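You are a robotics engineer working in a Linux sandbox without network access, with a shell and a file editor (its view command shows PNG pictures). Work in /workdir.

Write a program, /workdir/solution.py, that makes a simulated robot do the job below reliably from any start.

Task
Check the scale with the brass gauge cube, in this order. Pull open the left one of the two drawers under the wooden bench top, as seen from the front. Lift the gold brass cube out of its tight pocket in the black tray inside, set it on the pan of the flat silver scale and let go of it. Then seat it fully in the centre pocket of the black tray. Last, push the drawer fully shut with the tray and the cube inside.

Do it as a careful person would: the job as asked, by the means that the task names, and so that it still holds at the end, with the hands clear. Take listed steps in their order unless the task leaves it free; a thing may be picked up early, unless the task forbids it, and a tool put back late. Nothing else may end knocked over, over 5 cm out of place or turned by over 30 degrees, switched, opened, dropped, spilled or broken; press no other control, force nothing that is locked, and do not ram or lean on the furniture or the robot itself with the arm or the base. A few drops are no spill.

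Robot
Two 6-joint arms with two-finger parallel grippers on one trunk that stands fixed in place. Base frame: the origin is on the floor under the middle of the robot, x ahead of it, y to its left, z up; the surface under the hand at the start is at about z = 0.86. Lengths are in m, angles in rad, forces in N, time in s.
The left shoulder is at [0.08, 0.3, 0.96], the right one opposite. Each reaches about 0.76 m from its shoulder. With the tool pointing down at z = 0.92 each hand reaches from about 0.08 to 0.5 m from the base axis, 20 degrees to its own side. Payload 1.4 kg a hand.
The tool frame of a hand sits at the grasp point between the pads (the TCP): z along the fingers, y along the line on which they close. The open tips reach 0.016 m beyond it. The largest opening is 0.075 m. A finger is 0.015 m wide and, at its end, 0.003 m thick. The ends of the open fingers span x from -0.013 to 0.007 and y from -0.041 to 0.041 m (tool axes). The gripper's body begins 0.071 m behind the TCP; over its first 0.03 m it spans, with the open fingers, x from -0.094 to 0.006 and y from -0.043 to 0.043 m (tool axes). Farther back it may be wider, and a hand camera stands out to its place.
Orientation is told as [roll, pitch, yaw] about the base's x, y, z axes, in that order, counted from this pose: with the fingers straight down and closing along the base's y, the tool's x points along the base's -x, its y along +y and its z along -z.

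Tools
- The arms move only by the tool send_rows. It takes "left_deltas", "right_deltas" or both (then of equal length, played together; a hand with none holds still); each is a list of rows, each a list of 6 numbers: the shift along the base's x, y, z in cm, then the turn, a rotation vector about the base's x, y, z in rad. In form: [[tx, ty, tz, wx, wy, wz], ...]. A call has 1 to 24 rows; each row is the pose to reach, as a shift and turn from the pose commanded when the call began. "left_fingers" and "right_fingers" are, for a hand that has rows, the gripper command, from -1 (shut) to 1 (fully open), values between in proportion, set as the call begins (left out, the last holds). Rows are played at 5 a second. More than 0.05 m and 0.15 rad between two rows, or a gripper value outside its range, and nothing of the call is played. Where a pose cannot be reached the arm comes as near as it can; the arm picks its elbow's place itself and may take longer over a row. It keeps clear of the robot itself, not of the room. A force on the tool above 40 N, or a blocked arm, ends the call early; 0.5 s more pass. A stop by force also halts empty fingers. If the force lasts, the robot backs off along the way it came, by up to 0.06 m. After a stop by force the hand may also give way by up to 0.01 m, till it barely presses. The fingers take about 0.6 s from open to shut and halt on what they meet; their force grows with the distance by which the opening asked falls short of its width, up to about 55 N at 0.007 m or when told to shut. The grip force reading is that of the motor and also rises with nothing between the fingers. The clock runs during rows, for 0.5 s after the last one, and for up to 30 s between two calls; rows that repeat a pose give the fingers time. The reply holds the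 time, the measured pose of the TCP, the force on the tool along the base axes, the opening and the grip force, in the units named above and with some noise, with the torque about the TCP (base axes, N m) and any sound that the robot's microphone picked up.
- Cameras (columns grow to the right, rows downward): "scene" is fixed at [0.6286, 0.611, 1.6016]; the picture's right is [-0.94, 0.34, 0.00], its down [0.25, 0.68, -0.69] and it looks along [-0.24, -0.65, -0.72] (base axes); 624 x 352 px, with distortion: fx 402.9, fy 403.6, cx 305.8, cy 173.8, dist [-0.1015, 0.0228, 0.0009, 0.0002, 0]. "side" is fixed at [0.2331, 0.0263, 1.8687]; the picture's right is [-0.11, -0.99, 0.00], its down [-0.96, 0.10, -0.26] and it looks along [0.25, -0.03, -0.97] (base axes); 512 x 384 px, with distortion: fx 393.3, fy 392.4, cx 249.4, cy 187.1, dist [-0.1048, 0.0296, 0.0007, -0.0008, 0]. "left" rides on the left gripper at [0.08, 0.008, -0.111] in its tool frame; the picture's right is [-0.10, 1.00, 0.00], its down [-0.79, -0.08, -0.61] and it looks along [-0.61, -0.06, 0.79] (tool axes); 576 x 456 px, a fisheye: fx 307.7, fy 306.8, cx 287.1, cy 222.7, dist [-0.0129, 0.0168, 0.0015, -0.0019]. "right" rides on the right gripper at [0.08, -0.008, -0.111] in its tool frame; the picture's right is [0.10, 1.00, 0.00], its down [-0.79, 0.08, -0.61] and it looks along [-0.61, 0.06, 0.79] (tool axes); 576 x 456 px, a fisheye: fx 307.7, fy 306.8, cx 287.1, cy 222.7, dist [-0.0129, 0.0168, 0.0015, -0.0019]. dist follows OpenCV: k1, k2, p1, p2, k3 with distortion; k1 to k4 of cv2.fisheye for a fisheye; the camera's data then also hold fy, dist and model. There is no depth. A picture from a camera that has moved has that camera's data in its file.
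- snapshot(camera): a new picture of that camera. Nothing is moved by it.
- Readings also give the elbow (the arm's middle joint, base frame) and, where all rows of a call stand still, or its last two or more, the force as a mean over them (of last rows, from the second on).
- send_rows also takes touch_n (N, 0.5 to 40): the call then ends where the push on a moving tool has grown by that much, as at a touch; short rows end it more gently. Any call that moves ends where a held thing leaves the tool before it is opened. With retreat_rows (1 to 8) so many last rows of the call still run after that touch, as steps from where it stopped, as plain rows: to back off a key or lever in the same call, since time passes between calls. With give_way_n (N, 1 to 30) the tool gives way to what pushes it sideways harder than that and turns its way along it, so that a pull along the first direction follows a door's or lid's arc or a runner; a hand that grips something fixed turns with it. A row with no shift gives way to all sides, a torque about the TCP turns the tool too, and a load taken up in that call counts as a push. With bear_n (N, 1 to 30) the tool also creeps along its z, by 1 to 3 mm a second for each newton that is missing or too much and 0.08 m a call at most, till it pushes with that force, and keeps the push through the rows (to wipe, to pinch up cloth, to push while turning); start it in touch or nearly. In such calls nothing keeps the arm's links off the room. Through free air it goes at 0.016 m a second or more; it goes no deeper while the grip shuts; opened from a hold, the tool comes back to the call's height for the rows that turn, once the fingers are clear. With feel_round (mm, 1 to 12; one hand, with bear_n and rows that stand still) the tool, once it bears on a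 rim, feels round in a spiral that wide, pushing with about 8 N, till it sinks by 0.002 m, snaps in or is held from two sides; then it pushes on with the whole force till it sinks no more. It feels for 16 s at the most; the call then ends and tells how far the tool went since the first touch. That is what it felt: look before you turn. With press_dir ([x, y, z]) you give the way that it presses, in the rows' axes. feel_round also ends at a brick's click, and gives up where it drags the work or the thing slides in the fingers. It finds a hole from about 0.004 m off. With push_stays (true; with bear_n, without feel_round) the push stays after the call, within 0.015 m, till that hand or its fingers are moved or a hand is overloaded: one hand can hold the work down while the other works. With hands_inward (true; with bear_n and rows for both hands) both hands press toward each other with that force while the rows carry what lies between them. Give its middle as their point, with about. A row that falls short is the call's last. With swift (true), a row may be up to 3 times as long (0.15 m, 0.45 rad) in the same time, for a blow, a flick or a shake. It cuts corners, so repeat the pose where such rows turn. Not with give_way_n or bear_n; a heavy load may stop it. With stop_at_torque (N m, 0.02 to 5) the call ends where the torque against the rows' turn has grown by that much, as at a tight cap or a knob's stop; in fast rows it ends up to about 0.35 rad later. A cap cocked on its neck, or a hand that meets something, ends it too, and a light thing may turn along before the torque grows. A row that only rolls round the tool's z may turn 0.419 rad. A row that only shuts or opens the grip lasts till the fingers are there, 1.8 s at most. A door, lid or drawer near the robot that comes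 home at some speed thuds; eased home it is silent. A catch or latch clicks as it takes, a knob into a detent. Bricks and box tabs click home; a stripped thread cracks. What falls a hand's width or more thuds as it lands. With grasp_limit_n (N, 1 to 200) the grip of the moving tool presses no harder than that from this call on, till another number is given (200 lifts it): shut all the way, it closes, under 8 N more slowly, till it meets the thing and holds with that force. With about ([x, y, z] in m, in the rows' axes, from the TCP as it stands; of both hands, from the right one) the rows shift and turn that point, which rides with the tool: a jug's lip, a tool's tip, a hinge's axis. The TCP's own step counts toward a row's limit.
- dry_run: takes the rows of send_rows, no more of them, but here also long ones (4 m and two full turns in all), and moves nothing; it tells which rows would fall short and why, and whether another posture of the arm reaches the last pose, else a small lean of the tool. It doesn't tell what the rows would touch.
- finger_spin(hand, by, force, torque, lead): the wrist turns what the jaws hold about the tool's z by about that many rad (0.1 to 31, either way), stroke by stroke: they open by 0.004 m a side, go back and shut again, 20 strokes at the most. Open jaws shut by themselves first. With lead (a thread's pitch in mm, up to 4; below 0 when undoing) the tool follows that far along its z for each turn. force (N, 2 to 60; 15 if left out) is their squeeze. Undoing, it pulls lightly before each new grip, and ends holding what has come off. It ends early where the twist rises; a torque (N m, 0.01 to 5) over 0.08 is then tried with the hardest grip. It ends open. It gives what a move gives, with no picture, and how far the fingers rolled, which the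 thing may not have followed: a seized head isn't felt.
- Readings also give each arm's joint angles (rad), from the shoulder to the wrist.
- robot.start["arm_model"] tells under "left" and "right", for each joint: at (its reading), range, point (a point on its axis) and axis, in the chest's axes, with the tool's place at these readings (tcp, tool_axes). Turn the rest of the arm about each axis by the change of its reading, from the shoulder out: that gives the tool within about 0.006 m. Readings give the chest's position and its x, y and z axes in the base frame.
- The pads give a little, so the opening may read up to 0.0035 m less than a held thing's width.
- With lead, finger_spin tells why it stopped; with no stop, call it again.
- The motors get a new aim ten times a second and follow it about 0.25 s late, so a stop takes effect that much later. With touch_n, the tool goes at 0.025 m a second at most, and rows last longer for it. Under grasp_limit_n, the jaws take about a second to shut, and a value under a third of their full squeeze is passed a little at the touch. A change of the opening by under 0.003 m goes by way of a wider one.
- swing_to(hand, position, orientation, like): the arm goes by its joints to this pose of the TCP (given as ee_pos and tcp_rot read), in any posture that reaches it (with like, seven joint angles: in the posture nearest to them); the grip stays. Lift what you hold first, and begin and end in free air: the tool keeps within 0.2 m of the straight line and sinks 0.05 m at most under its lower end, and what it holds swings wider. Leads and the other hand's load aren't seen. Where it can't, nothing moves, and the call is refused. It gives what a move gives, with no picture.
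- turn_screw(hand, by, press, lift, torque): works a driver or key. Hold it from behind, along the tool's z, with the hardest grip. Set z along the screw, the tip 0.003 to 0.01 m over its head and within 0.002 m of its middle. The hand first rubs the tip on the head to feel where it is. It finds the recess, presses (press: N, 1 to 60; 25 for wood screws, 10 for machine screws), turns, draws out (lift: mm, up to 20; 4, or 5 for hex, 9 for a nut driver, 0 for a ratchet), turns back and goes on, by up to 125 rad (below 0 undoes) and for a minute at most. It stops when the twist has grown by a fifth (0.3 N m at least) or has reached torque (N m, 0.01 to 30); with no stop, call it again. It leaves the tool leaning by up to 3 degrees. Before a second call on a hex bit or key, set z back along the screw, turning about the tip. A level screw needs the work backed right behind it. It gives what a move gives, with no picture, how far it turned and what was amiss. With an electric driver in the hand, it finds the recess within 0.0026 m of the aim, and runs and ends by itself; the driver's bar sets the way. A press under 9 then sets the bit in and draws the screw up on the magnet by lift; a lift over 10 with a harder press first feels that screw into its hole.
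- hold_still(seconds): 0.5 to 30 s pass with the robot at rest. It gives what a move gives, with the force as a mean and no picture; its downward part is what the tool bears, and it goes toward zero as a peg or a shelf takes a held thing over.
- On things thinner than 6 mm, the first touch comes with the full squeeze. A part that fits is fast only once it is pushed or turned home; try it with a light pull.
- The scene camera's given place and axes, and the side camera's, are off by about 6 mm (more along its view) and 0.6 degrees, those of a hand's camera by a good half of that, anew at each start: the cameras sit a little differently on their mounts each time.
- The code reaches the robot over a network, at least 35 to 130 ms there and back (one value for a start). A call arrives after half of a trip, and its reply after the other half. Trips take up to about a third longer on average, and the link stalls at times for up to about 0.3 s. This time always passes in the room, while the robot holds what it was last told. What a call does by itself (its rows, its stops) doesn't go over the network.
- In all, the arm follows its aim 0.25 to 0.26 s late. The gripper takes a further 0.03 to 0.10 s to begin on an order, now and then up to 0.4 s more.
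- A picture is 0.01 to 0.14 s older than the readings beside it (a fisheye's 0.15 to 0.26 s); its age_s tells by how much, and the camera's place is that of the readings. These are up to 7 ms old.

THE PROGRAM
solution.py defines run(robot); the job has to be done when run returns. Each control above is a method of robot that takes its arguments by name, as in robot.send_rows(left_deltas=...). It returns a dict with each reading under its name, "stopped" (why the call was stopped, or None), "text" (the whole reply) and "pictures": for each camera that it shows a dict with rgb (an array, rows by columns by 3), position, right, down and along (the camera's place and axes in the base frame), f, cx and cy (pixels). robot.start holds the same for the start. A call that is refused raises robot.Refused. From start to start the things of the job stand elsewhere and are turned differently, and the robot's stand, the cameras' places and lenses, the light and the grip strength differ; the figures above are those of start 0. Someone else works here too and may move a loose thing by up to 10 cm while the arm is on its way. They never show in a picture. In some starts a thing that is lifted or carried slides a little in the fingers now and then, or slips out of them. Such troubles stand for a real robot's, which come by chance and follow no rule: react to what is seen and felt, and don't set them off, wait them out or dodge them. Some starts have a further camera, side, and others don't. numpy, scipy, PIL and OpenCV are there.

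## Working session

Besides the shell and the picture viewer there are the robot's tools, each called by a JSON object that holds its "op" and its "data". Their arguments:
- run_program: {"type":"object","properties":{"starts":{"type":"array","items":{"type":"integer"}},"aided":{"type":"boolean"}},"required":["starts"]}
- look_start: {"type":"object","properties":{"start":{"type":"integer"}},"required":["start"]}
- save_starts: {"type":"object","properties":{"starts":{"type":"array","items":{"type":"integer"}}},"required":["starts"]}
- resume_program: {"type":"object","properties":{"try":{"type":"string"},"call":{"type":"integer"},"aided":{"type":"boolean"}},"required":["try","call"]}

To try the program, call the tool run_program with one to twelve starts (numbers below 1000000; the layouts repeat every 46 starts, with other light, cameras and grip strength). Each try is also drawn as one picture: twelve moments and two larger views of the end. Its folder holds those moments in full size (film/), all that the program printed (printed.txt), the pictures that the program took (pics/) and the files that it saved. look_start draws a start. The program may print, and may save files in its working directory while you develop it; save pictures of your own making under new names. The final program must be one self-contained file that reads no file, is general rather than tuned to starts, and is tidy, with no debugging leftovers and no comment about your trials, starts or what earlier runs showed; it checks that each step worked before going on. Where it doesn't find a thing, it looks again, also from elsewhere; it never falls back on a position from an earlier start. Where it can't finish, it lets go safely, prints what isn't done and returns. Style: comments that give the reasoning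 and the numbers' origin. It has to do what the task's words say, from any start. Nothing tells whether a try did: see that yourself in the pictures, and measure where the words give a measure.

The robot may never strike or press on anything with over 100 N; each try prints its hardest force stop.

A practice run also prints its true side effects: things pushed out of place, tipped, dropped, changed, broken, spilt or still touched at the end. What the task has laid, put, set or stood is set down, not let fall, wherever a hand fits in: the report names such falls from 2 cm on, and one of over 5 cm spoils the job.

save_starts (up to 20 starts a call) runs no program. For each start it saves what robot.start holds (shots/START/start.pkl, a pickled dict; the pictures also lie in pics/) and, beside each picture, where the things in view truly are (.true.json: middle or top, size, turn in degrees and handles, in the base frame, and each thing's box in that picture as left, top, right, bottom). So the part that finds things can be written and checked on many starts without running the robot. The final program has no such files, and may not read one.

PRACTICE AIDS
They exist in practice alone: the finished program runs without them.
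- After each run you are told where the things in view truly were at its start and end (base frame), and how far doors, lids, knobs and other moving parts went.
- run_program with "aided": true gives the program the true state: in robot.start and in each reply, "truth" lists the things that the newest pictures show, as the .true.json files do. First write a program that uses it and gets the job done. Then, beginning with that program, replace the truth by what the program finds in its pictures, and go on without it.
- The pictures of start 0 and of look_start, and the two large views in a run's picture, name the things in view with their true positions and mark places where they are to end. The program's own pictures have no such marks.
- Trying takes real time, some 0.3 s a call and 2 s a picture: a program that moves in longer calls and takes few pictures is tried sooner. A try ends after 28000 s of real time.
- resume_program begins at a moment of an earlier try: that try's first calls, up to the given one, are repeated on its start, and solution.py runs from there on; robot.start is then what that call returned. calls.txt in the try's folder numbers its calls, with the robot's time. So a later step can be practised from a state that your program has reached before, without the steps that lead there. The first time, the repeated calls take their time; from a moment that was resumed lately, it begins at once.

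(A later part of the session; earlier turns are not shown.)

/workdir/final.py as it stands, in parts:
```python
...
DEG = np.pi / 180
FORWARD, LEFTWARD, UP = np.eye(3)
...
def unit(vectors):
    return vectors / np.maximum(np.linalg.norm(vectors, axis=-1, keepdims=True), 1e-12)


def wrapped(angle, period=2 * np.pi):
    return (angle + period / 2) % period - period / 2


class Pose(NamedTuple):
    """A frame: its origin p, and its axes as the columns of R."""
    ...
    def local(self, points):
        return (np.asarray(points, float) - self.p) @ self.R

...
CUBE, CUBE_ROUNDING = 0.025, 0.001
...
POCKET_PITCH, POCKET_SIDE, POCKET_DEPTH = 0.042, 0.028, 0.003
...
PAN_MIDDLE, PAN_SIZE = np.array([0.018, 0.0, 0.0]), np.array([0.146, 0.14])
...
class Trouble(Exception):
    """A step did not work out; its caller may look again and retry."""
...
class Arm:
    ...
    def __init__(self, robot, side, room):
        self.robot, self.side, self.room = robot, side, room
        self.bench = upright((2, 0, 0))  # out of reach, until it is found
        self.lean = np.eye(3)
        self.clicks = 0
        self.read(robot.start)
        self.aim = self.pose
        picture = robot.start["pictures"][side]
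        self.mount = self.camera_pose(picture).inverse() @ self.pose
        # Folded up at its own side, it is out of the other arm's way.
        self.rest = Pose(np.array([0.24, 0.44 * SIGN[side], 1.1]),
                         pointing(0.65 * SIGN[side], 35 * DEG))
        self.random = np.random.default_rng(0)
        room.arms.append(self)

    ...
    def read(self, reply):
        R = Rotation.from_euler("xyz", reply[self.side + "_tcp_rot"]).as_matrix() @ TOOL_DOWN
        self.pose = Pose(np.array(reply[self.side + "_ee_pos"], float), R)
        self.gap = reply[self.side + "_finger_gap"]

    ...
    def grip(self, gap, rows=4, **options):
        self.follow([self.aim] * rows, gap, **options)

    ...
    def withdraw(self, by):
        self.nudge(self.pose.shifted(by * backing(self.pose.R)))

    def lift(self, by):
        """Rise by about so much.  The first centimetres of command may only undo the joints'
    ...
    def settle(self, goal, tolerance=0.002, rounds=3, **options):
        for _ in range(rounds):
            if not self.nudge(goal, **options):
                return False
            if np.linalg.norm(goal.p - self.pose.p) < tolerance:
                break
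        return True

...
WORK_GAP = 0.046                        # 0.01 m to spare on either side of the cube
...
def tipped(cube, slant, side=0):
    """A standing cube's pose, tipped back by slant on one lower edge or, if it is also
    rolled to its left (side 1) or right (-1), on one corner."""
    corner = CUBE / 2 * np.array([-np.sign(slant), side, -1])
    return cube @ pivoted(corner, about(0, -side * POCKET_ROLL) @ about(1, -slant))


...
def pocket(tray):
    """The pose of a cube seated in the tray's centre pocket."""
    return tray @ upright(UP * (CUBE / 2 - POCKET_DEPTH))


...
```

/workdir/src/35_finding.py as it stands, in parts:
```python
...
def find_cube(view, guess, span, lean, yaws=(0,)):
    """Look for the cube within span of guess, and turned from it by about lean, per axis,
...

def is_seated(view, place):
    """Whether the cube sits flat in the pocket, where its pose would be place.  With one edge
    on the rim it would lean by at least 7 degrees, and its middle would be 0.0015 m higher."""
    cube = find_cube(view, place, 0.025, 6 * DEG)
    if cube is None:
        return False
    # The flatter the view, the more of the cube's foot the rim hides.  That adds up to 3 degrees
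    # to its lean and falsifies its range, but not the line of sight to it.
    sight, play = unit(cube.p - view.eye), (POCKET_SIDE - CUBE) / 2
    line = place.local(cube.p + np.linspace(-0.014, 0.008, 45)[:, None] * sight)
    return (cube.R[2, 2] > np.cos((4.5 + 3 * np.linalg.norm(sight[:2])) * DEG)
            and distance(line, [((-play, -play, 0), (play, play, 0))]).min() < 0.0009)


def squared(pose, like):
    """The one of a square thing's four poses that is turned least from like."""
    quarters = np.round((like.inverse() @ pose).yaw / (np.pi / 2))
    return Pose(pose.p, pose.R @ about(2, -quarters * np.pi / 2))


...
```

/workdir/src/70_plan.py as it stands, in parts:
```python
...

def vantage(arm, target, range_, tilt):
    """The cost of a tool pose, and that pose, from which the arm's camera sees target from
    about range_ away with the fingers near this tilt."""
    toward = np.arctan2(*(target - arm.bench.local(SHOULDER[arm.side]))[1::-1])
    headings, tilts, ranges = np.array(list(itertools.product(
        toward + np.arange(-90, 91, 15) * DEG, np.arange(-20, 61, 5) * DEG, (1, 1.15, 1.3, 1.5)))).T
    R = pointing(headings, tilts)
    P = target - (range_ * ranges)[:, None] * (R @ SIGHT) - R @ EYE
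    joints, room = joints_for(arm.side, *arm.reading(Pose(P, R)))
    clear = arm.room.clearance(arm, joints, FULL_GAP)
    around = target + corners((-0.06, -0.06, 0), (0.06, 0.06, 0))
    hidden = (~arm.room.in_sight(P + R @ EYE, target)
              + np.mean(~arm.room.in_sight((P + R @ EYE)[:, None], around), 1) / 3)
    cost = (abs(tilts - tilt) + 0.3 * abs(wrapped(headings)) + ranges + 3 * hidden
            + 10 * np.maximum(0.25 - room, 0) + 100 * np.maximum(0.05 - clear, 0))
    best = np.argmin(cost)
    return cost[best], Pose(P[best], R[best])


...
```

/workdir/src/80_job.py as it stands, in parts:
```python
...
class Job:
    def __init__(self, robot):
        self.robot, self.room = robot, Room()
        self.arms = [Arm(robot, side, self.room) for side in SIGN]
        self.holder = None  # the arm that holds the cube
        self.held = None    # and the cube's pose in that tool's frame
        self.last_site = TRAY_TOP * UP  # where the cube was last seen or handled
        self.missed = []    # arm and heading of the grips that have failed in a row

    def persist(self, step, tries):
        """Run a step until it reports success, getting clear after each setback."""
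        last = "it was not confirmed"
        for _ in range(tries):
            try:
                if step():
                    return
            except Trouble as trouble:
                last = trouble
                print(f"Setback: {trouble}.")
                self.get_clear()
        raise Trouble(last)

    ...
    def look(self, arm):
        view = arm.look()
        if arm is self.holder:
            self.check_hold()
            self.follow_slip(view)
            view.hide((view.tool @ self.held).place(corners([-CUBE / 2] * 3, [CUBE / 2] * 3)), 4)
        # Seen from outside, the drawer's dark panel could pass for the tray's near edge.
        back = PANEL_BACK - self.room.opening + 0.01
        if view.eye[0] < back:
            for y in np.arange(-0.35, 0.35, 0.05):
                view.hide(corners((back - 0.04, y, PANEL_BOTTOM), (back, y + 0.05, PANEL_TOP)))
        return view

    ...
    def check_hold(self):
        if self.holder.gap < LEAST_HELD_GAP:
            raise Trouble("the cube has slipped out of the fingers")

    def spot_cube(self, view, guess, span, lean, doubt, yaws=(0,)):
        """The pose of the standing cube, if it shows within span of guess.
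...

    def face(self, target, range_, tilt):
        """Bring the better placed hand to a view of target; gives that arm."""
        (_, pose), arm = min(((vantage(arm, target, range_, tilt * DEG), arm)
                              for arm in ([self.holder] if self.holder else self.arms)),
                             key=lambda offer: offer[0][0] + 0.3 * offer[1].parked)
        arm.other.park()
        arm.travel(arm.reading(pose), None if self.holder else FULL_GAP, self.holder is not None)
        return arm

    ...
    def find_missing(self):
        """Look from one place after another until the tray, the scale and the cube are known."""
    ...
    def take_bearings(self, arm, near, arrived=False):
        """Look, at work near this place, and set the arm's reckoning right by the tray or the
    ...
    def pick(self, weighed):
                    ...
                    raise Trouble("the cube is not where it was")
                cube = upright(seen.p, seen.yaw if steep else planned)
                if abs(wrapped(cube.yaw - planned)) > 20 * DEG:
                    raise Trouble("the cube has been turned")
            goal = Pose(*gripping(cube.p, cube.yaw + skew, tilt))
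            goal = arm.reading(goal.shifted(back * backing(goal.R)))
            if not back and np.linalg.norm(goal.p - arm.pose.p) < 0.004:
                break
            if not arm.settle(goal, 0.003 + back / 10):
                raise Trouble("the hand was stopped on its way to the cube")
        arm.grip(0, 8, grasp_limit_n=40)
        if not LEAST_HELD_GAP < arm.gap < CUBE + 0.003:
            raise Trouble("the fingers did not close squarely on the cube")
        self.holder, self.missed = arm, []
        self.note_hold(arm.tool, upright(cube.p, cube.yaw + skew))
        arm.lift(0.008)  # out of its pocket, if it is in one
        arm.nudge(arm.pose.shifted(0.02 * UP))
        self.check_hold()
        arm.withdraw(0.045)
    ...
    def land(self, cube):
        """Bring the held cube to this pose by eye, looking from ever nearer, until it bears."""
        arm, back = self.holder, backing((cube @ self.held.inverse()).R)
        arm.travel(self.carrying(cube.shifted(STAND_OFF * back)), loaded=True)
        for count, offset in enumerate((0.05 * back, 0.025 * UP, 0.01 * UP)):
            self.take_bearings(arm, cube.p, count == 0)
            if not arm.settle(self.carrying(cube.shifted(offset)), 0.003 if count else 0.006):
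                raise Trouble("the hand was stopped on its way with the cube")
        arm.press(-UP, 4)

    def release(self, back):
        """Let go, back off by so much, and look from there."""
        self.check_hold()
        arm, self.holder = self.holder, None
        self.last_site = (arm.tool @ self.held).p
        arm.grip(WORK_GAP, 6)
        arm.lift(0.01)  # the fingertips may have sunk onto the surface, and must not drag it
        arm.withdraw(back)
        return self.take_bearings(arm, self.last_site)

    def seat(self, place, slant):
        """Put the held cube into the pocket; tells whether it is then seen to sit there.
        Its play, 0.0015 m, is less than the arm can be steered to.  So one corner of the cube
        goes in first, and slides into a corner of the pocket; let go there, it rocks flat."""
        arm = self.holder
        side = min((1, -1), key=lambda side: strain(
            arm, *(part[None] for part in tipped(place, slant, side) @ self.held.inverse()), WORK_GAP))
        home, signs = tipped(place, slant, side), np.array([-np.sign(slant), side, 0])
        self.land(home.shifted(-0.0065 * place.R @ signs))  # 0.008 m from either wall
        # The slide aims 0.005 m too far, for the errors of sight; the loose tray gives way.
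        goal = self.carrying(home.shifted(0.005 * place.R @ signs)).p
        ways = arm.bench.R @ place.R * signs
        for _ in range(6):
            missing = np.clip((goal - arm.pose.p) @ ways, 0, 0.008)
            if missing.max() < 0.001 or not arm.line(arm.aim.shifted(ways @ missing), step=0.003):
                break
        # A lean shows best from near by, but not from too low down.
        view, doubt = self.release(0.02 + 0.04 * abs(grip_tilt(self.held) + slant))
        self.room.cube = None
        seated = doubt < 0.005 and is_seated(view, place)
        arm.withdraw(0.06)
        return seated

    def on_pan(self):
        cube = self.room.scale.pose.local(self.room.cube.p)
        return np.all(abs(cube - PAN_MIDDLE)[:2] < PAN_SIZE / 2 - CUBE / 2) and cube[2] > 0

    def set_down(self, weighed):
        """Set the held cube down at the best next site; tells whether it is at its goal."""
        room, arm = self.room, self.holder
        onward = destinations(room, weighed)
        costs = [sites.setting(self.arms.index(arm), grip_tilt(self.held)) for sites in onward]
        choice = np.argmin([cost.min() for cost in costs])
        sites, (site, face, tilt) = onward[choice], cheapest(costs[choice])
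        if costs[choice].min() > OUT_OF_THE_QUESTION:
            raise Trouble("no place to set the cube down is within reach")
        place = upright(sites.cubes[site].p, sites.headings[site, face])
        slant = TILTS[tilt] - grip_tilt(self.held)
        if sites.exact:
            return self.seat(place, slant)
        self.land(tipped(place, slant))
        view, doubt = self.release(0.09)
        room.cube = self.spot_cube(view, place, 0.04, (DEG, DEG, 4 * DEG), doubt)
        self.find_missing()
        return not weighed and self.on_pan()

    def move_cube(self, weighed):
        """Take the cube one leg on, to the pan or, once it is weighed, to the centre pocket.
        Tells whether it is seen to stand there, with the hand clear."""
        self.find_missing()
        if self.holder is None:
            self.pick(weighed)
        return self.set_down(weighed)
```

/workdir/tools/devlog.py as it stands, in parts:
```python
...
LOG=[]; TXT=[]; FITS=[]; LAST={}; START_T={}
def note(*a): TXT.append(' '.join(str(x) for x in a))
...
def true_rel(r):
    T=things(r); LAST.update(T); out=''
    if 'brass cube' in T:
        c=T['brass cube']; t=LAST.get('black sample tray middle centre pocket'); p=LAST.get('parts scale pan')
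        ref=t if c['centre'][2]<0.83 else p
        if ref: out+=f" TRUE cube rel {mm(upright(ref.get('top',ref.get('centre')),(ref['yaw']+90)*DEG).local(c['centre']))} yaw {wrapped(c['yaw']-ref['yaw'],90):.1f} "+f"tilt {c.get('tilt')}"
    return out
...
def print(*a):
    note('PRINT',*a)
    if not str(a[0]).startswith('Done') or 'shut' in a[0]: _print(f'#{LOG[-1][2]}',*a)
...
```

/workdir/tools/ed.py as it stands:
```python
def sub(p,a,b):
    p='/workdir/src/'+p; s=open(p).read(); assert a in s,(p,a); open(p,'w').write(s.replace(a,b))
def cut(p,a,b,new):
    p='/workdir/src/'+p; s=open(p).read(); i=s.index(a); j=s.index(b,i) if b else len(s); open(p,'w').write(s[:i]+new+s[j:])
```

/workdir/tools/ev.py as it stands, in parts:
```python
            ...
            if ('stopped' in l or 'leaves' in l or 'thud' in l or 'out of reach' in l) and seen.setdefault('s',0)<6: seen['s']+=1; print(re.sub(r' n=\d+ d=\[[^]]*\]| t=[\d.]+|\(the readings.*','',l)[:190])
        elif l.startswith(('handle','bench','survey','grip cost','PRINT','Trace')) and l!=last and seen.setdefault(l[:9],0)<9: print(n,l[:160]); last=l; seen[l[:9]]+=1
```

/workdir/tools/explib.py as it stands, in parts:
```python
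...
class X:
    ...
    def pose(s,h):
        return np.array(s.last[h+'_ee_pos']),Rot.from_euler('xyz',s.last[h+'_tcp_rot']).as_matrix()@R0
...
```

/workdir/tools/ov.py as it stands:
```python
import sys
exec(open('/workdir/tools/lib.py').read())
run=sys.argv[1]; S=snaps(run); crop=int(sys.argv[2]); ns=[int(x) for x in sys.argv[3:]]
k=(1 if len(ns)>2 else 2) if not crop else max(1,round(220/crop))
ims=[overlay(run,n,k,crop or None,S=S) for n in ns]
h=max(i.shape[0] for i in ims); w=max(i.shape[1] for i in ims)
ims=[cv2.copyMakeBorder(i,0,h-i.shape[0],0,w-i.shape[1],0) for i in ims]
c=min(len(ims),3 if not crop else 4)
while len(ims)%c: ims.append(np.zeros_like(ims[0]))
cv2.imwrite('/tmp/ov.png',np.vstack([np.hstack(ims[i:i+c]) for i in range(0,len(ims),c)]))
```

```bash
cd /workdir && cat > /tmp/e.py <<'E'
exec(open('/workdir/tools/ed.py').read())
cut('35_finding.py','def is_seated','def squared','''def is_seated(views, place):
    """Whether the cube sits flat in the pocket, where its pose would be place, by views from
    two sides.  With one edge on the rim it would lean by at least 7 degrees; it can lie flat
    on the rim only if it is far off the pocket, or turned by over 10 degrees."""
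    ways, leans = [], []
    for view in views:
        cube = find_cube(view, place, 0.025, 6 * DEG)
        if cube is None:
            return False
        sight = unit(cube.p - view.eye)
        if (np.linalg.norm(np.cross(cube.p - place.p, sight)) > 0.004
                or abs(wrapped(cube.yaw - place.yaw, np.pi / 2)) > 9 * DEG):
            return False
        # A lean across the line of sight shows to a degree, one along it only to three.
        along = unit(sight * [1, 1, 0])
        ways += [along / 3, np.cross(UP, along)]
        leans += [way @ cube.R[:, 2] for way in ways[-2:]]
    return np.linalg.norm(np.linalg.lstsq(ways, leans, rcond=None)[0]) < 3.8 * DEG


''')
sub('70_plan.py','''def vantage(arm, target, range_, tilt):
    """The cost of a tool pose, and that pose, from which the arm's camera sees target from
    about range_ away with the fingers near this tilt."""''','''def vantage(arm, target, range_, tilt, unlike):
    """The cost of a tool pose, and that pose, from which the arm's camera sees target from
    about range_ away with the fingers near this tilt.  Given a heading unlike, it looks
    across that, and keeps more strictly to the tilt."""''')
sub('70_plan.py','''    best = np.argmin(cost)
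    return cost[best], Pose(P[best], R[best])''','''    if unlike is not None:
        cost += np.cos(headings - unlike) ** 2 + 2 * abs(tilts - tilt)
    best = np.argmin(cost)
    return cost[best], Pose(P[best], R[best])''')
sub('80_job.py','def face(self, target, range_, tilt):','def face(self, target, range_, tilt, unlike=None):')
sub('80_job.py','vantage(arm, target, range_, tilt * DEG), arm)','vantage(arm, target, range_, tilt * DEG, unlike), arm)')
sub('80_job.py','''        last = "it was not confirmed"
        for _ in range(tries):
            try:
                if step():
                    return
''','''        for _ in range(tries):
            try:
                if step():
                    return
                last = "it was not seen to have worked"
''')
sub('80_job.py','''        self.missed = []    # arm''','''        self.random = np.random.default_rng(0)
        self.missed = []    # arm''')
sub('80_job.py','''                raise Trouble("the hand was stopped on its way with the cube")
''','''                self.check_hold()
                raise Trouble("the hand was stopped on its way with the cube")
''')
cut('80_job.py','    def release(self','    def seat','''    def release(self, place):
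        """Let go of the cube at this place, back off, and see how it stands."""
        self.check_hold()
        arm, self.holder = self.holder, None
        self.last_site = place.p
        arm.grip(WORK_GAP, 6)
        arm.lift(0.01)  # the fingertips may have sunk onto the surface, and must not drag it
        arm.withdraw(0.09)
        view, doubt = self.take_bearings(arm, place.p)
        self.room.cube = self.spot_cube(view, place, 0.04, (DEG, DEG, 4 * DEG), doubt)

''')
sub('80_job.py','''        """Put the held cube into the pocket; tells whether it is then seen to sit there.
        Its play, 0.0015 m, is less than the arm can be steered to.  So one corner of the cube
        goes in first, and slides into a corner of the pocket; let go there, it rocks flat."""''','''        """Bring the held cube into the pocket.  Its play, 0.0015 m, is less than the arm can
        be steered to.  So one corner of the cube goes in first, and slides into a corner of
        the pocket; let go there, it rocks flat."""''')
cut('80_job.py','        # A lean shows best from near by','    def set_down','''
    def on_pan(self):
        cube = self.room.scale.pose.local(self.room.cube.p)
        return np.all(abs(cube - PAN_MIDDLE)[:2] < PAN_SIZE / 2 - CUBE / 2) and cube[2] > 0

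    def in_pocket(self):
        """Whether the cube is seen, from two sides, to sit flat in the centre pocket."""
        place = pocket(self.room.tray.pose)
        if np.linalg.norm(self.room.cube.p - place.p) > POCKET_PITCH / 2:
            return False
        # Glints may mislead from some sides, so no two inspections use the same ones.
        views, heading = [], self.random.uniform(0, np.pi)
        for _ in range(2):
            view, doubt = self.take_bearings(self.face(place.p, 0.2, 30, heading), place.p, True)
            if doubt >= 0.005:
                raise Trouble("the centre pocket does not show")
            views.append(view)
            heading = np.arctan2(*(place.p - view.eye)[1::-1])
        return is_seated(views, place)

''')
sub('80_job.py','''"""Set the held cube down at the best next site; tells whether it is at its goal."""''','''"""Set the held cube down at the best next site."""''')
cut('80_job.py','        if sites.exact:',None,'''        if sites.exact:
            self.seat(place, slant)
        else:
            self.land(tipped(place, slant))
        self.release(place)

    def move_cube(self, weighed):
        """Take the cube one leg on, to the pan or, once it is weighed, to the centre pocket.
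        Tells whether it is seen to stand there, with the hand clear."""
        self.find_missing()
        if self.holder is None:
            if weighed and self.in_pocket():
                return True
            self.pick(weighed)
        self.set_down(weighed)
        self.find_missing()
        return not weighed and self.on_pan()
''')
E
python3 /tmp/e.py; cat >> tools/devlog.py <<'E'
_is_seated=is_seated
def is_seated(views,place):
    out=[]
    for view in views:
        c=find_cube(view,place,0.025,6*DEG)
        if c is None: out.append('none'); continue
        s=unit(c.p-view.eye); h=unit(s*[1,1,0])
        out.append(f'az{np.arctan2(h[1],h[0])/DEG:.0f} el{np.arcsin(-s[2])/DEG:.0f} r{np.linalg.norm(c.p-view.eye):.2f} along {c.R[:,2]@h/DEG:.1f} across {c.R[:,2]@np.cross(UP,h)/DEG:.1f} off {1000*np.linalg.norm(np.cross(c.p-place.p,s)):.1f}')
    r=_is_seated(views,place); note('   inspect',r,' | '.join(out),true_rel(LOG[-1][4])); return r
E
sed -i "s/'Trace'))/'Trace','inspect'))/; s/l\[:160\]/l[:200]/" tools/ev.py; sh build.sh; sed -n '/^#29 /,/^#54 /p' runs/028_start17/log.txt | cut -c1-190 | grep -v "^   bearings"
```

```text
#29 t=86.0 r travel<pick n=4 d=[  5.4  72.3 -31. ] p=[0.3636, -0.181, 0.8636] F=[0.1, -1.0, 2.4] gap=0.0459/0.0  
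#30 snap right take_bearings<pick TRUE cube rel [-42. -42.  12.] yaw 0.0 tilt 0
   spot [-38.3 -42.4  11.1] yaw 0.9 lean [-0.2 -0.7]
#31 t=90.4 r settle<pick n=6 d=[ -1.3  10.  -54.6] p=[0.3631, -0.1697, 0.8116] F=[1.7, -0.1, 0.5] gap=0.0459/0.0  
#32 snap right take_bearings<pick TRUE cube rel [-42. -42.  12.] yaw 0.0 tilt 0
   spot [-38.2 -42.3  10.4] yaw 1.0 lean [ 0.1 -1. ]
#33 t=93.2 r settle<pick n=5 d=[ -2.7   3.2 -41.2] p=[0.3704, -0.1654, 0.7732] F=[1.4, -0.5, 4.5] gap=0.0457/0.0  
#34 t=94.2 r settle<pick n=2 d=[-11.2  -1.9  -2.7] p=[0.3708, -0.1652, 0.7725] F=[6.0, 0.7, 2.9] gap=0.0455/0.0  
#35 t=95.1 r settle<pick n=1 d=[-4.9 -0.7  3.6] p=[0.3687, -0.1659, 0.7721] F=[0.2, -1.5, 0.9] gap=0.0455/0.0  
#36 snap right take_bearings<pick TRUE cube rel [-42. -42.  12.] yaw 0.0 tilt 0
   spot [-42.3 -42.   12.2] yaw 0.4 lean [ 0.1 -0.7]
#37 t=97.4 r settle<pick n=3 d=[ -3.2   2.6 -26.8] p=[0.3679, -0.1616, 0.7548] F=[1.3, 0.0, 6.3] gap=0.0461/0.1  
#38 t=98.3 r settle<pick n=1 d=[ 2.1 -0.5 -2.7] p=[0.3674, -0.1608, 0.7545] F=[0.9, -0.4, 10.0] gap=0.0462/0.2  
#39 t=99.2 r settle<pick n=1 d=[ 1.5 -0.7 -1.4] p=[0.3672, -0.1617, 0.7542] F=[0.3, 0.7, 9.7] gap=0.0456/0.1  
#40 snap right take_bearings<pick TRUE cube rel [-44. -42.  14.] yaw 0.0 tilt 6
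   spot [-44.9 -41.   12.2] yaw 5.7 lean [-0.2 -1.5]
#41 t=101.0 r settle<pick n=1 d=[-2.   1.2 -1.5] p=[0.3677, -0.1591, 0.7545] F=[3.6, 0.3, 13.6] gap=0.0458/0.1  
#42 t=101.9 r settle<pick n=1 d=[-0.8 -0.2  0.7] p=[0.3681, -0.1587, 0.7545] F=[5.9, -1.3, 10.7] gap=0.0457/0.0  
#43 t=102.8 r settle<pick n=1 d=[-0.5 -0.2  0.5] p=[0.3677, -0.159, 0.7544] F=[0.9, -1.5, 11.4] gap=0.0457/0.1  
#44 snap right take_bearings<pick TRUE cube rel [-43. -42.  12.] yaw 0.0 tilt 0
   spot [-42.3 -42.3  12.5] yaw 0.4 lean [ 0.2 -1.3]
#45 t=104.6 r settle<pick n=1 d=[ 1.3 -1.  -0.2] p=[0.3679, -0.16, 0.7544] F=[2.8, -1.1, 11.9] gap=0.0458/0.0  
#46 t=105.5 r settle<pick n=1 d=[ 0.1 -0.4  0. ] p=[0.3684, -0.1603, 0.7546] F=[4.1, 0.6, 11.2] gap=0.0458/0.0  
#47 t=106.3 r settle<pick n=1 d=[-0.1  0.   0.1] p=[0.3681, -0.1602, 0.7546] F=[4.3, -0.5, 11.9] gap=0.0458/0.0  
#48 t=109.8 r grip<pick n=8 d=[0. 0. 0.] p=[0.3654, -0.1605, 0.7544] F=[0.0, -0.6, 10.8] gap=0.0/25.1  
PRINT Setback: the fingers did not close squarely on the cube.
#49 t=111.7 r grip<get_clear n=4 d=[0. 0. 0.] p=[0.3759, -0.1593, 0.7551] F=[2.1, 0.8, 10.5] gap=0.0451/0.1  
#50 t=113.7 r withdraw<get_clear n=7 d=[18.5 -1.7 65.3] p=[0.3538, -0.1729, 0.794] F=[1.0, 1.1, -2.8] gap=0.0455/0.0  
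#51 t=118.8 r travel<survey<find_missing n=15 d=[-50.4  21.1  99.8] p=[0.3092, -0.1492, 0.8995] F=[4.7, 1.9, 1.6] gap=0.0745/0.1  
#52 snap right survey<find_missing
   spot None
   survey opening 0.409 true 0.4146 tray (array([-261.4, -143.4]), 0) scale [ 132.  -182.7] ['err [16.  8.  2.] yaw -0.5 lean [ 1.   2.1 -0.7]']
#53 t=124.3 r travel<survey<find_missing n=11 d=[  -4.3 -155.4   -5.7] p=[0.3041, -0.3051, 0.8933] F=[-0.4, 1.1, -0.6] gap=0.0745/0.2  
#54 snap right survey<find_missing TRUE cube rel [-44.3 -41.8  12. ] yaw 0.0 tilt 0
```

```bash
cd /workdir && python3 tools/ov.py 028_start17 0 30 32 36 40 44 52; grep -A1 "^#3[026] \|^#4[04] " runs/028_start17/log.txt | grep bearings
```

```text
#30 snap right take_bearings<pick TRUE cube rel [-42. -42.  12.] yaw 0.0 tilt 0
   bearings drift [-0.9  3.3 -2.1] lean [-1.2  1.9 -0.9]  
#32 snap right take_bearings<pick TRUE cube rel [-42. -42.  12.] yaw 0.0 tilt 0
   bearings drift [-2.2 -0.8 -3.5] lean [-1.2  0.9 -1.7]  
#36 snap right take_bearings<pick TRUE cube rel [-42. -42.  12.] yaw 0.0 tilt 0
   bearings drift [ 2.6 -1.4 -6.2] lean [ 1.4  2.8 -0.6]  
#40 snap right take_bearings<pick TRUE cube rel [-44. -42.  14.] yaw 0.0 tilt 6
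   bearings drift [-1.2  0.3 -0.3] lean [ 1.3  2.4 -0.7]  
#44 snap right take_bearings<pick TRUE cube rel [-43. -42.  12.] yaw 0.0 tilt 0
   bearings drift [-1.   0.1 -0.4] lean [ 1.   2.1 -0.7]  
```

View /tmp/ov.png

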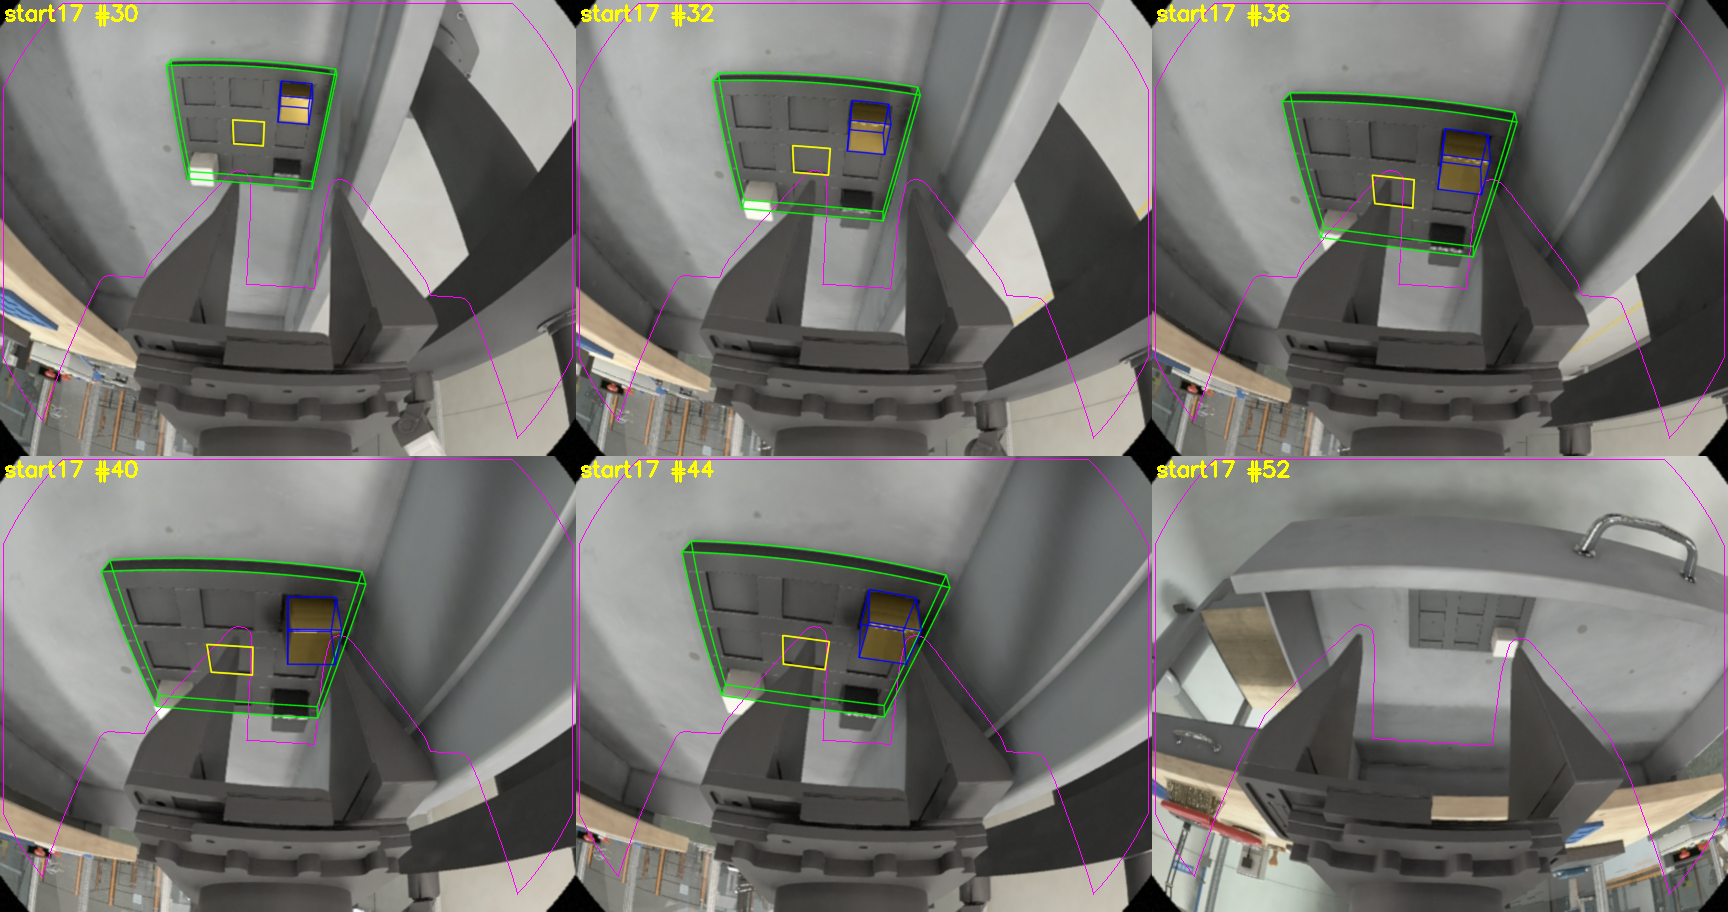

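```bash
cd /workdir && cat > /tmp/e.py <<'E'
exec(open('/workdir/tools/ed.py').read())
sub('80_job.py','''            if not arm.settle(goal, 0.003 + back / 10):
                raise Trouble("the hand was stopped on its way to the cube")
''','''            if (not arm.settle(goal, 0.003 + back / 10)
                    or (not back and arm.pose.p[2] - goal.p[2] > CUBE / 2)):
                raise Trouble("the hand was stopped on its way to the cube")
''')
E
python3 /tmp/e.py; sh build.sh
```

```text
(no output)
```

{"op": "run_program", "data": {"starts": [22,17,13,26,30,31,32,33], "aided": true}}

```text
start 22: the program ran to its end; ended at 325 s after 188 calls; force stops 0; side effects: none; picture: runs/038_start22/film.png
truly, at the start (base frame, m): left inspection bench drawer middle [0.869, 0.034, 0.737], slid to 0.0 (shut 0.0, open 0.445); parts scale pan top [0.818, -0.15, 0.878], turned -90.0 degrees; parts scale tare button middle [0.714, -0.205, 0.879], slid to -0.0 (shut 0.0, open 0.002)
truly, at the end (base frame, m): left inspection bench drawer middle [0.869, 0.034, 0.737], slid to -0.0 (shut 0.0, open 0.445); brass cube middle [0.837, -0.08, 0.727], turned 89.0 degrees; parts scale pan top [0.818, -0.15, 0.878], turned -90.0 degrees; black sample tray middle centre pocket top [0.838, -0.082, 0.715], turned -92.0 degrees
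truly, parts that move: left inspection bench drawer slides from 0 (shut) to 445 (open) mm: 0 at the start, 0 to 421.4 on the way, -0 at the end; parts scale tare button slides from 0 (shut) to 2 (open) mm: -0 at the start, -0 to -0 on the way, -0 at the end; press ram slides from 0 (shut) to 38 (open) mm: -0 at the start, -0 to -0 on the way, -0 at the end
#187 Done: shut the drawer.

start 17: the program ran to its end; ended at 372 s after 211 calls; force stops 0; side effects: none; picture: runs/038_start17/film.png
truly, at the start (base frame, m): left inspection bench drawer middle [0.869, 0.034, 0.737], slid to 0.0 (shut 0.0, open 0.445); parts scale pan top [0.818, -0.15, 0.878], turned -90.0 degrees; parts scale tare button middle [0.714, -0.205, 0.879], slid to -0.0 (shut 0.0, open 0.002)
truly, at the end (base frame, m): left inspection bench drawer middle [0.869, 0.034, 0.737], slid to -0.0 (shut 0.0, open 0.445); parts scale pan top [0.818, -0.15, 0.878], turned -90.0 degrees
truly, parts that move: left inspection bench drawer slides from 0 (shut) to 445 (open) mm: 0 at the start, 0 to 409.7 on the way, -0 at the end; parts scale tare button slides from 0 (shut) to 2 (open) mm: -0 at the start, -0 to -0 on the way, -0 at the end; press ram slides from 0 (shut) to 38 (open) mm: -0 at the start, -0 to -0 on the way, -0 at the end
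#23 Setback: the cube is not where it was.
#34 Setback: the cube is not where it was.
#210 Done: shut the drawer.

start 13: the program ran to its end; ended at 320 s after 196 calls; force stops 0; side effects: none; picture: runs/038_start13/film.png
truly, at the start (base frame, m): left inspection bench drawer middle [0.869, 0.034, 0.737], slid to 0.0 (shut 0.0, open 0.445); parts scale pan top [0.818, -0.15, 0.878], turned -90.0 degrees; parts scale tare button middle [0.714, -0.205, 0.879], slid to -0.0 (shut 0.0, open 0.002)
truly, at the end (base frame, m): left inspection bench drawer middle [0.869, 0.034, 0.737], slid to -0.0 (shut 0.0, open 0.445); brass cube middle [0.895, -0.109, 0.727], turned 91.0 degrees; parts scale pan top [0.818, -0.15, 0.878], turned -90.0 degrees
truly, parts that move: left inspection bench drawer slides from 0 (shut) to 445 (open) mm: 0 at the start, 0 to 424.1 on the way, -0 at the end; parts scale tare button slides from 0 (shut) to 2 (open) mm: -0 at the start, -0 to -0 on the way, -0 at the end; press ram slides from 0 (shut) to 38 (open) mm: -0 at the start, -0 to -0 on the way, -0 at the end
#195 Done: shut the drawer.

start 26: the program ran to its end; ended at 261 s after 160 calls; force stops 0; side effects: none; picture: runs/038_start26/film.png
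truly, at the start (base frame, m): left inspection bench drawer middle [0.819, -0.016, 0.737], slid to 0.0 (shut 0.0, open 0.445); parts scale pan top [0.768, -0.2, 0.878], turned -90.0 degrees; parts scale tare button middle [0.664, -0.255, 0.879], slid to -0.0 (shut 0.0, open 0.002)
truly, at the end (base frame, m): left inspection bench drawer middle [0.819, -0.016, 0.737], slid to -0.0 (shut 0.0, open 0.445); parts scale pan top [0.768, -0.2, 0.878], turned -90.0 degrees
truly, parts that move: left inspection bench drawer slides from 0 (shut) to 445 (open) mm: 0 at the start, 0 to 374.8 on the way, -0 at the end; parts scale tare button slides from 0 (shut) to 2 (open) mm: -0 at the start, -0 to -0 on the way, -0 at the end; press ram slides from 0 (shut) to 38 (open) mm: -0 at the start, -0 to -0 on the way, -0 at the end; press lever turns from 0 (shut) to 90 (open) degrees: -0 at the start, -0 to -0 on the way, -0 at the end
#159 Done: shut the drawer.

start 30: the program ran to its end; ended at 338 s after 195 calls; force stops 0; side effects: none; picture: runs/038_start30/film.png
truly, at the start (base frame, m): left inspection bench drawer middle [0.78, -0.167, 0.737], slid to 0.0 (shut 0.0, open 0.445); parts scale pan top [0.614, -0.26, 0.878], turned -135.0 degrees; parts scale tare button middle [0.501, -0.226, 0.879], slid to -0.0 (shut 0.0, open 0.002); parts scale middle [0.601, -0.247, 0.869], turned -135.0 degrees; hand brush middle [0.247, -0.502, 0.899], turned -132.0 degrees; inspection card middle [0.467, -0.636, 0.86], turned -131.0 degrees; right inspection bench drawer middle [0.28, -0.667, 0.737], slid to 0.0 (shut 0.0, open 0.445); blue cube tray middle [0.771, -0.064, 0.865], turned -135.0 degrees
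truly, at the end (base frame, m): left inspection bench drawer middle [0.78, -0.167, 0.737], slid to -0.0 (shut 0.0, open 0.445); brass cube middle [0.764, -0.137, 0.727], turned 133.0 degrees; parts scale pan top [0.614, -0.26, 0.878], turned -135.0 degrees; black sample tray middle centre pocket top [0.766, -0.137, 0.715], turned -136.0 degrees; hand brush middle [0.247, -0.502, 0.899], turned -132.0 degrees; inspection card middle [0.467, -0.636, 0.86], turned -131.0 degrees; parts scale tare button middle [0.501, -0.226, 0.879], slid to -0.0 (shut 0.0, open 0.002); right inspection bench drawer middle [0.28, -0.667, 0.737], slid to 0.0 (shut 0.0, open 0.445); reject dish middle [0.396, -0.792, 0.881], turned -135.0 degrees
truly, parts that move: left inspection bench drawer slides from 0 (shut) to 445 (open) mm: 0 at the start, 0 to 374.1 on the way, -0 at the end; parts scale tare button slides from 0 (shut) to 2 (open) mm: -0 at the start, -0 to -0 on the way, -0 at the end; right inspection bench drawer slides from 0 (shut) to 445 (open) mm: 0 at the start, 0 to 0 on the way, 0 at the end; press ram slides from 0 (shut) to 38 (open) mm: -0 at the start, -0 to -0 on the way, -0 at the end; press lever turns from 0 (shut) to 90 (open) degrees: -0 at the start, -0 to -0 on the way, -0 at the end
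#24 Setback: the tray has been moved.
#80 Setback: the scale has been moved.
#194 Done: shut the drawer.

start 31: the program ran to its end; ended at 303 s after 183 calls; force stops 0; side effects: none; picture: runs/038_start31/film.png
truly, at the start (base frame, m): left inspection bench drawer middle [0.869, 0.034, 0.737], slid to 0.0 (shut 0.0, open 0.445); parts scale pan top [0.818, -0.15, 0.878], turned -90.0 degrees; parts scale tare button middle [0.714, -0.205, 0.879], slid to -0.0 (shut 0.0, open 0.002)
truly, at the end (base frame, m): left inspection bench drawer middle [0.869, 0.034, 0.737], slid to -0.0 (shut 0.0, open 0.445); parts scale pan top [0.818, -0.15, 0.878], turned -90.0 degrees
truly, parts that move: left inspection bench drawer slides from 0 (shut) to 445 (open) mm: 0 at the start, 0 to 423.3 on the way, -0 at the end; parts scale tare button slides from 0 (shut) to 2 (open) mm: -0 at the start, -0 to -0 on the way, -0 at the end; press ram slides from 0 (shut) to 38 (open) mm: -0 at the start, -0 to -0 on the way, -0 at the end; right inspection bench drawer slides from 0 (shut) to 445 (open) mm: 0 at the start, 0 to 0 on the way, 0 at the end
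#126 Setback: the cube has slipped out of the fingers.
#182 Done: shut the drawer.

start 32: the program ran to its end; ended at 290 s after 152 calls; force stops 0; side effects: none; picture: runs/038_start32/film.png
truly, at the start (base frame, m): left inspection bench drawer middle [0.816, -0.131, 0.737], slid to 0.0 (shut 0.0, open 0.445); parts scale pan top [0.649, -0.225, 0.878], turned -135.0 degrees; parts scale tare button middle [0.537, -0.19, 0.879], slid to -0.0 (shut 0.0, open 0.002); hand brush middle [0.283, -0.467, 0.899], turned -132.0 degrees; parts scale middle [0.636, -0.212, 0.869], turned -135.0 degrees
truly, at the end (base frame, m): left inspection bench drawer middle [0.816, -0.131, 0.737], slid to -0.0 (shut 0.0, open 0.445); brass cube middle [0.812, -0.334, 0.727], turned 134.0 degrees; parts scale pan top [0.649, -0.225, 0.878], turned -135.0 degrees; hand brush middle [0.283, -0.467, 0.899], turned -132.0 degrees; inspection card middle [0.502, -0.601, 0.86], turned -131.0 degrees; right inspection bench drawer middle [0.315, -0.632, 0.737], slid to 0.0 (shut 0.0, open 0.445); reject dish middle [0.431, -0.757, 0.881], turned -135.0 degrees; parts scale tare button middle [0.537, -0.19, 0.879], slid to -0.0 (shut 0.0, open 0.002); microfibre cloth middle [0.096, -0.777, 0.863]
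truly, parts that move: left inspection bench drawer slides from 0 (shut) to 445 (open) mm: 0 at the start, 0 to 430 on the way, -0 at the end; parts scale tare button slides from 0 (shut) to 2 (open) mm: -0 at the start, -0 to -0 on the way, -0 at the end; right inspection bench drawer slides from 0 (shut) to 445 (open) mm: 0 at the start, 0 to 0 on the way, 0 at the end; press ram slides from 0 (shut) to 38 (open) mm: -0 at the start, -0 to -0 on the way, -0 at the end; press lever turns from 0 (shut) to 90 (open) degrees: -0 at the start, -0 to -0 on the way, -0 at the end
#35 Setback: the tray has been moved.
#89 Setback: the cube has slipped out of the fingers.
#151 Done: shut the drawer.

start 33: the program ran to its end; ended at 279 s after 166 calls; force stops 0; side effects: none; picture: runs/038_start33/film.png
truly, at the start (base frame, m): left inspection bench drawer middle [0.819, -0.016, 0.737], slid to 0.0 (shut 0.0, open 0.445); parts scale pan top [0.768, -0.2, 0.878], turned -90.0 degrees
truly, at the end (base frame, m): left inspection bench drawer middle [0.819, -0.016, 0.737], slid to -0.0 (shut 0.0, open 0.445); parts scale pan top [0.768, -0.2, 0.878], turned -90.0 degrees
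truly, parts that move: left inspection bench drawer slides from 0 (shut) to 445 (open) mm: 0 at the start, 0 to 365.1 on the way, -0 at the end; parts scale tare button slides from 0 (shut) to 2 (open) mm: -0 at the start, -0 to -0 on the way, -0 at the end; press ram slides from 0 (shut) to 38 (open) mm: -0 at the start, -0 to -0 on the way, -0 at the end; press lever turns from 0 (shut) to 90 (open) degrees: -0 at the start, -0 to -0 on the way, -0 at the end
#37 Setback: the cube has slipped out of the fingers.
#165 Done: shut the drawer.
```

```bash
cd /workdir; cat > tools/sumr.py <<'E'
import sys,re,glob
for run in sorted(glob.glob(f'/workdir/runs/{sys.argv[1]}_*')):
    print('==',run.split('/')[-1]); n=0
    for l in open(run+'/log.txt'):
        m=re.match(r'#(\d+) ',l)
        if m: n=int(m.group(1))
        l=re.sub(r'\s+',' ',l).replace('[ ','[').replace(', ',' ').replace('array','').strip()
        if l.startswith('inspect'): print(n,l[8:].replace('along ','').replace('across ','').replace('TRUE cube rel ','T')[:170])
        if 'snap' in l and 'release' in l and 'TRUE' in l: print(n,'rel',l.split('TRUE cube rel')[1])
        if m and 'thud' in l: print(n,'thud',l.split(' ')[3])
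E
python3 tools/sumr.py 038
```

```text
== 038_start13
57 rel  [99. 136. 4.] yaw -1.0 tilt 0
93 rel  [-37. -35. 12.] yaw 1.0 tilt 0
136 rel  [30. 148. 4.] yaw 30.0 tilt 0
179 rel  [-1. -0. 12.] yaw 2.0 tilt 0
183 True az10 el44 r0.23 -3.3 1.5 off 0.1 | az-64 el42 r0.21 -1.0 -0.4 off 0.9 T[-1. -0. 12.] yaw 2.0 tilt 0
== 038_start17
72 rel  [120. 89. 4.] yaw 1.0 tilt 0
116 rel  [-48. -39. 12.] yaw 0.0 tilt 0
158 rel  [130. 97. 4.] yaw 12.0 tilt 0
196 rel  [1. 1. 12.] yaw -1.0 tilt 0
200 True az19 el62 r0.21 1.8 -0.7 off 1.2 | az105 el43 r0.27 -1.7 1.6 off 1.5 T[1. 1. 12.] yaw -1.0 tilt 0
== 038_start22
54 rel  [103.7 188.8 4. ] yaw 5.0 tilt 0
92 rel  [-41. -35. 12.] yaw -1.0 tilt 0
135 rel  [-21.5 256.7 4. ] yaw 24.0 tilt 0
173 rel  [-1.1 2. 12. ] yaw 1.0 tilt 0
177 True az7 el49 r0.24 -0.9 0.5 off 1.4 | az-82 el42 r0.20 0.5 0.5 off 1.1 T[-1.1 2. 12. ] yaw 1.0 tilt 0
== 038_start26
57 rel  [-38. 0. 12.] yaw 0.0 tilt 0
103 rel  [107. -164. 4.] yaw 14.0 tilt 0
145 rel  [2. -0.1 12. ] yaw 0.0 tilt 0
149 True az21 el44 r0.22 -0.7 0.3 off 1.3 | az97 el40 r0.20 -3.7 0.8 off 1.4 T[2. -0.1 12. ] yaw 0.0 tilt 0
== 038_start30
61 rel  [34.6 -126.6 4. ] yaw -16.0 tilt 0
98 rel  [4.9 6.4 12. ] yaw -45.0 tilt 0
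137 rel  [36.8 -121.6 4. ] yaw -16.0 tilt 0
182 rel  [-1.4 -1.4 12. ] yaw -1.0 tilt 0
186 True az15 el58 r0.21 -3.0 -2.6 off 1.0 | az97 el44 r0.27 -3.3 1.2 off 1.5 T[-1.4 -1.4 12. ] yaw -1.0 tilt 0
== 038_start31
52 rel  [-6. 222. 4.] yaw 24.0 tilt 0
93 rel  [-35. -42. 12.] yaw -1.0 tilt 0
168 rel  [-2. 1. 12.] yaw 0.0 tilt 90
172 True az27 el47 r0.22 -2.0 0.3 off 0.9 | az113 el42 r0.19 -0.9 2.2 off 1.4 T[-2. 1. 12.] yaw 0.0 tilt 90
== 038_start32
71 rel  [-36.8 -17. 12. ] yaw 44.0 tilt 0
134 rel  [-0.7 0.7 12. ] yaw -1.0 tilt 90
139 True az19 el43 r0.24 -2.3 2.0 off 0.8 | az-46 el43 r0.24 -1.5 -0.6 off 0.4 T[-0.7 0.7 12. ] yaw -1.0 tilt 90
== 038_start33
72 rel  [-39. -1. 12.] yaw 0.0 tilt 0
111 rel  [61. -120. 4.] yaw -36.0 tilt 0
149 rel  [-1. 1. 12.] yaw 4.0 tilt 0
153 True az26 el45 r0.24 -2.8 0.6 off 0.8 | az-52 el50 r0.21 -0.5 0.4 off 0.6 T[-1. 1. 12.] yaw 4.0 tilt 0
```

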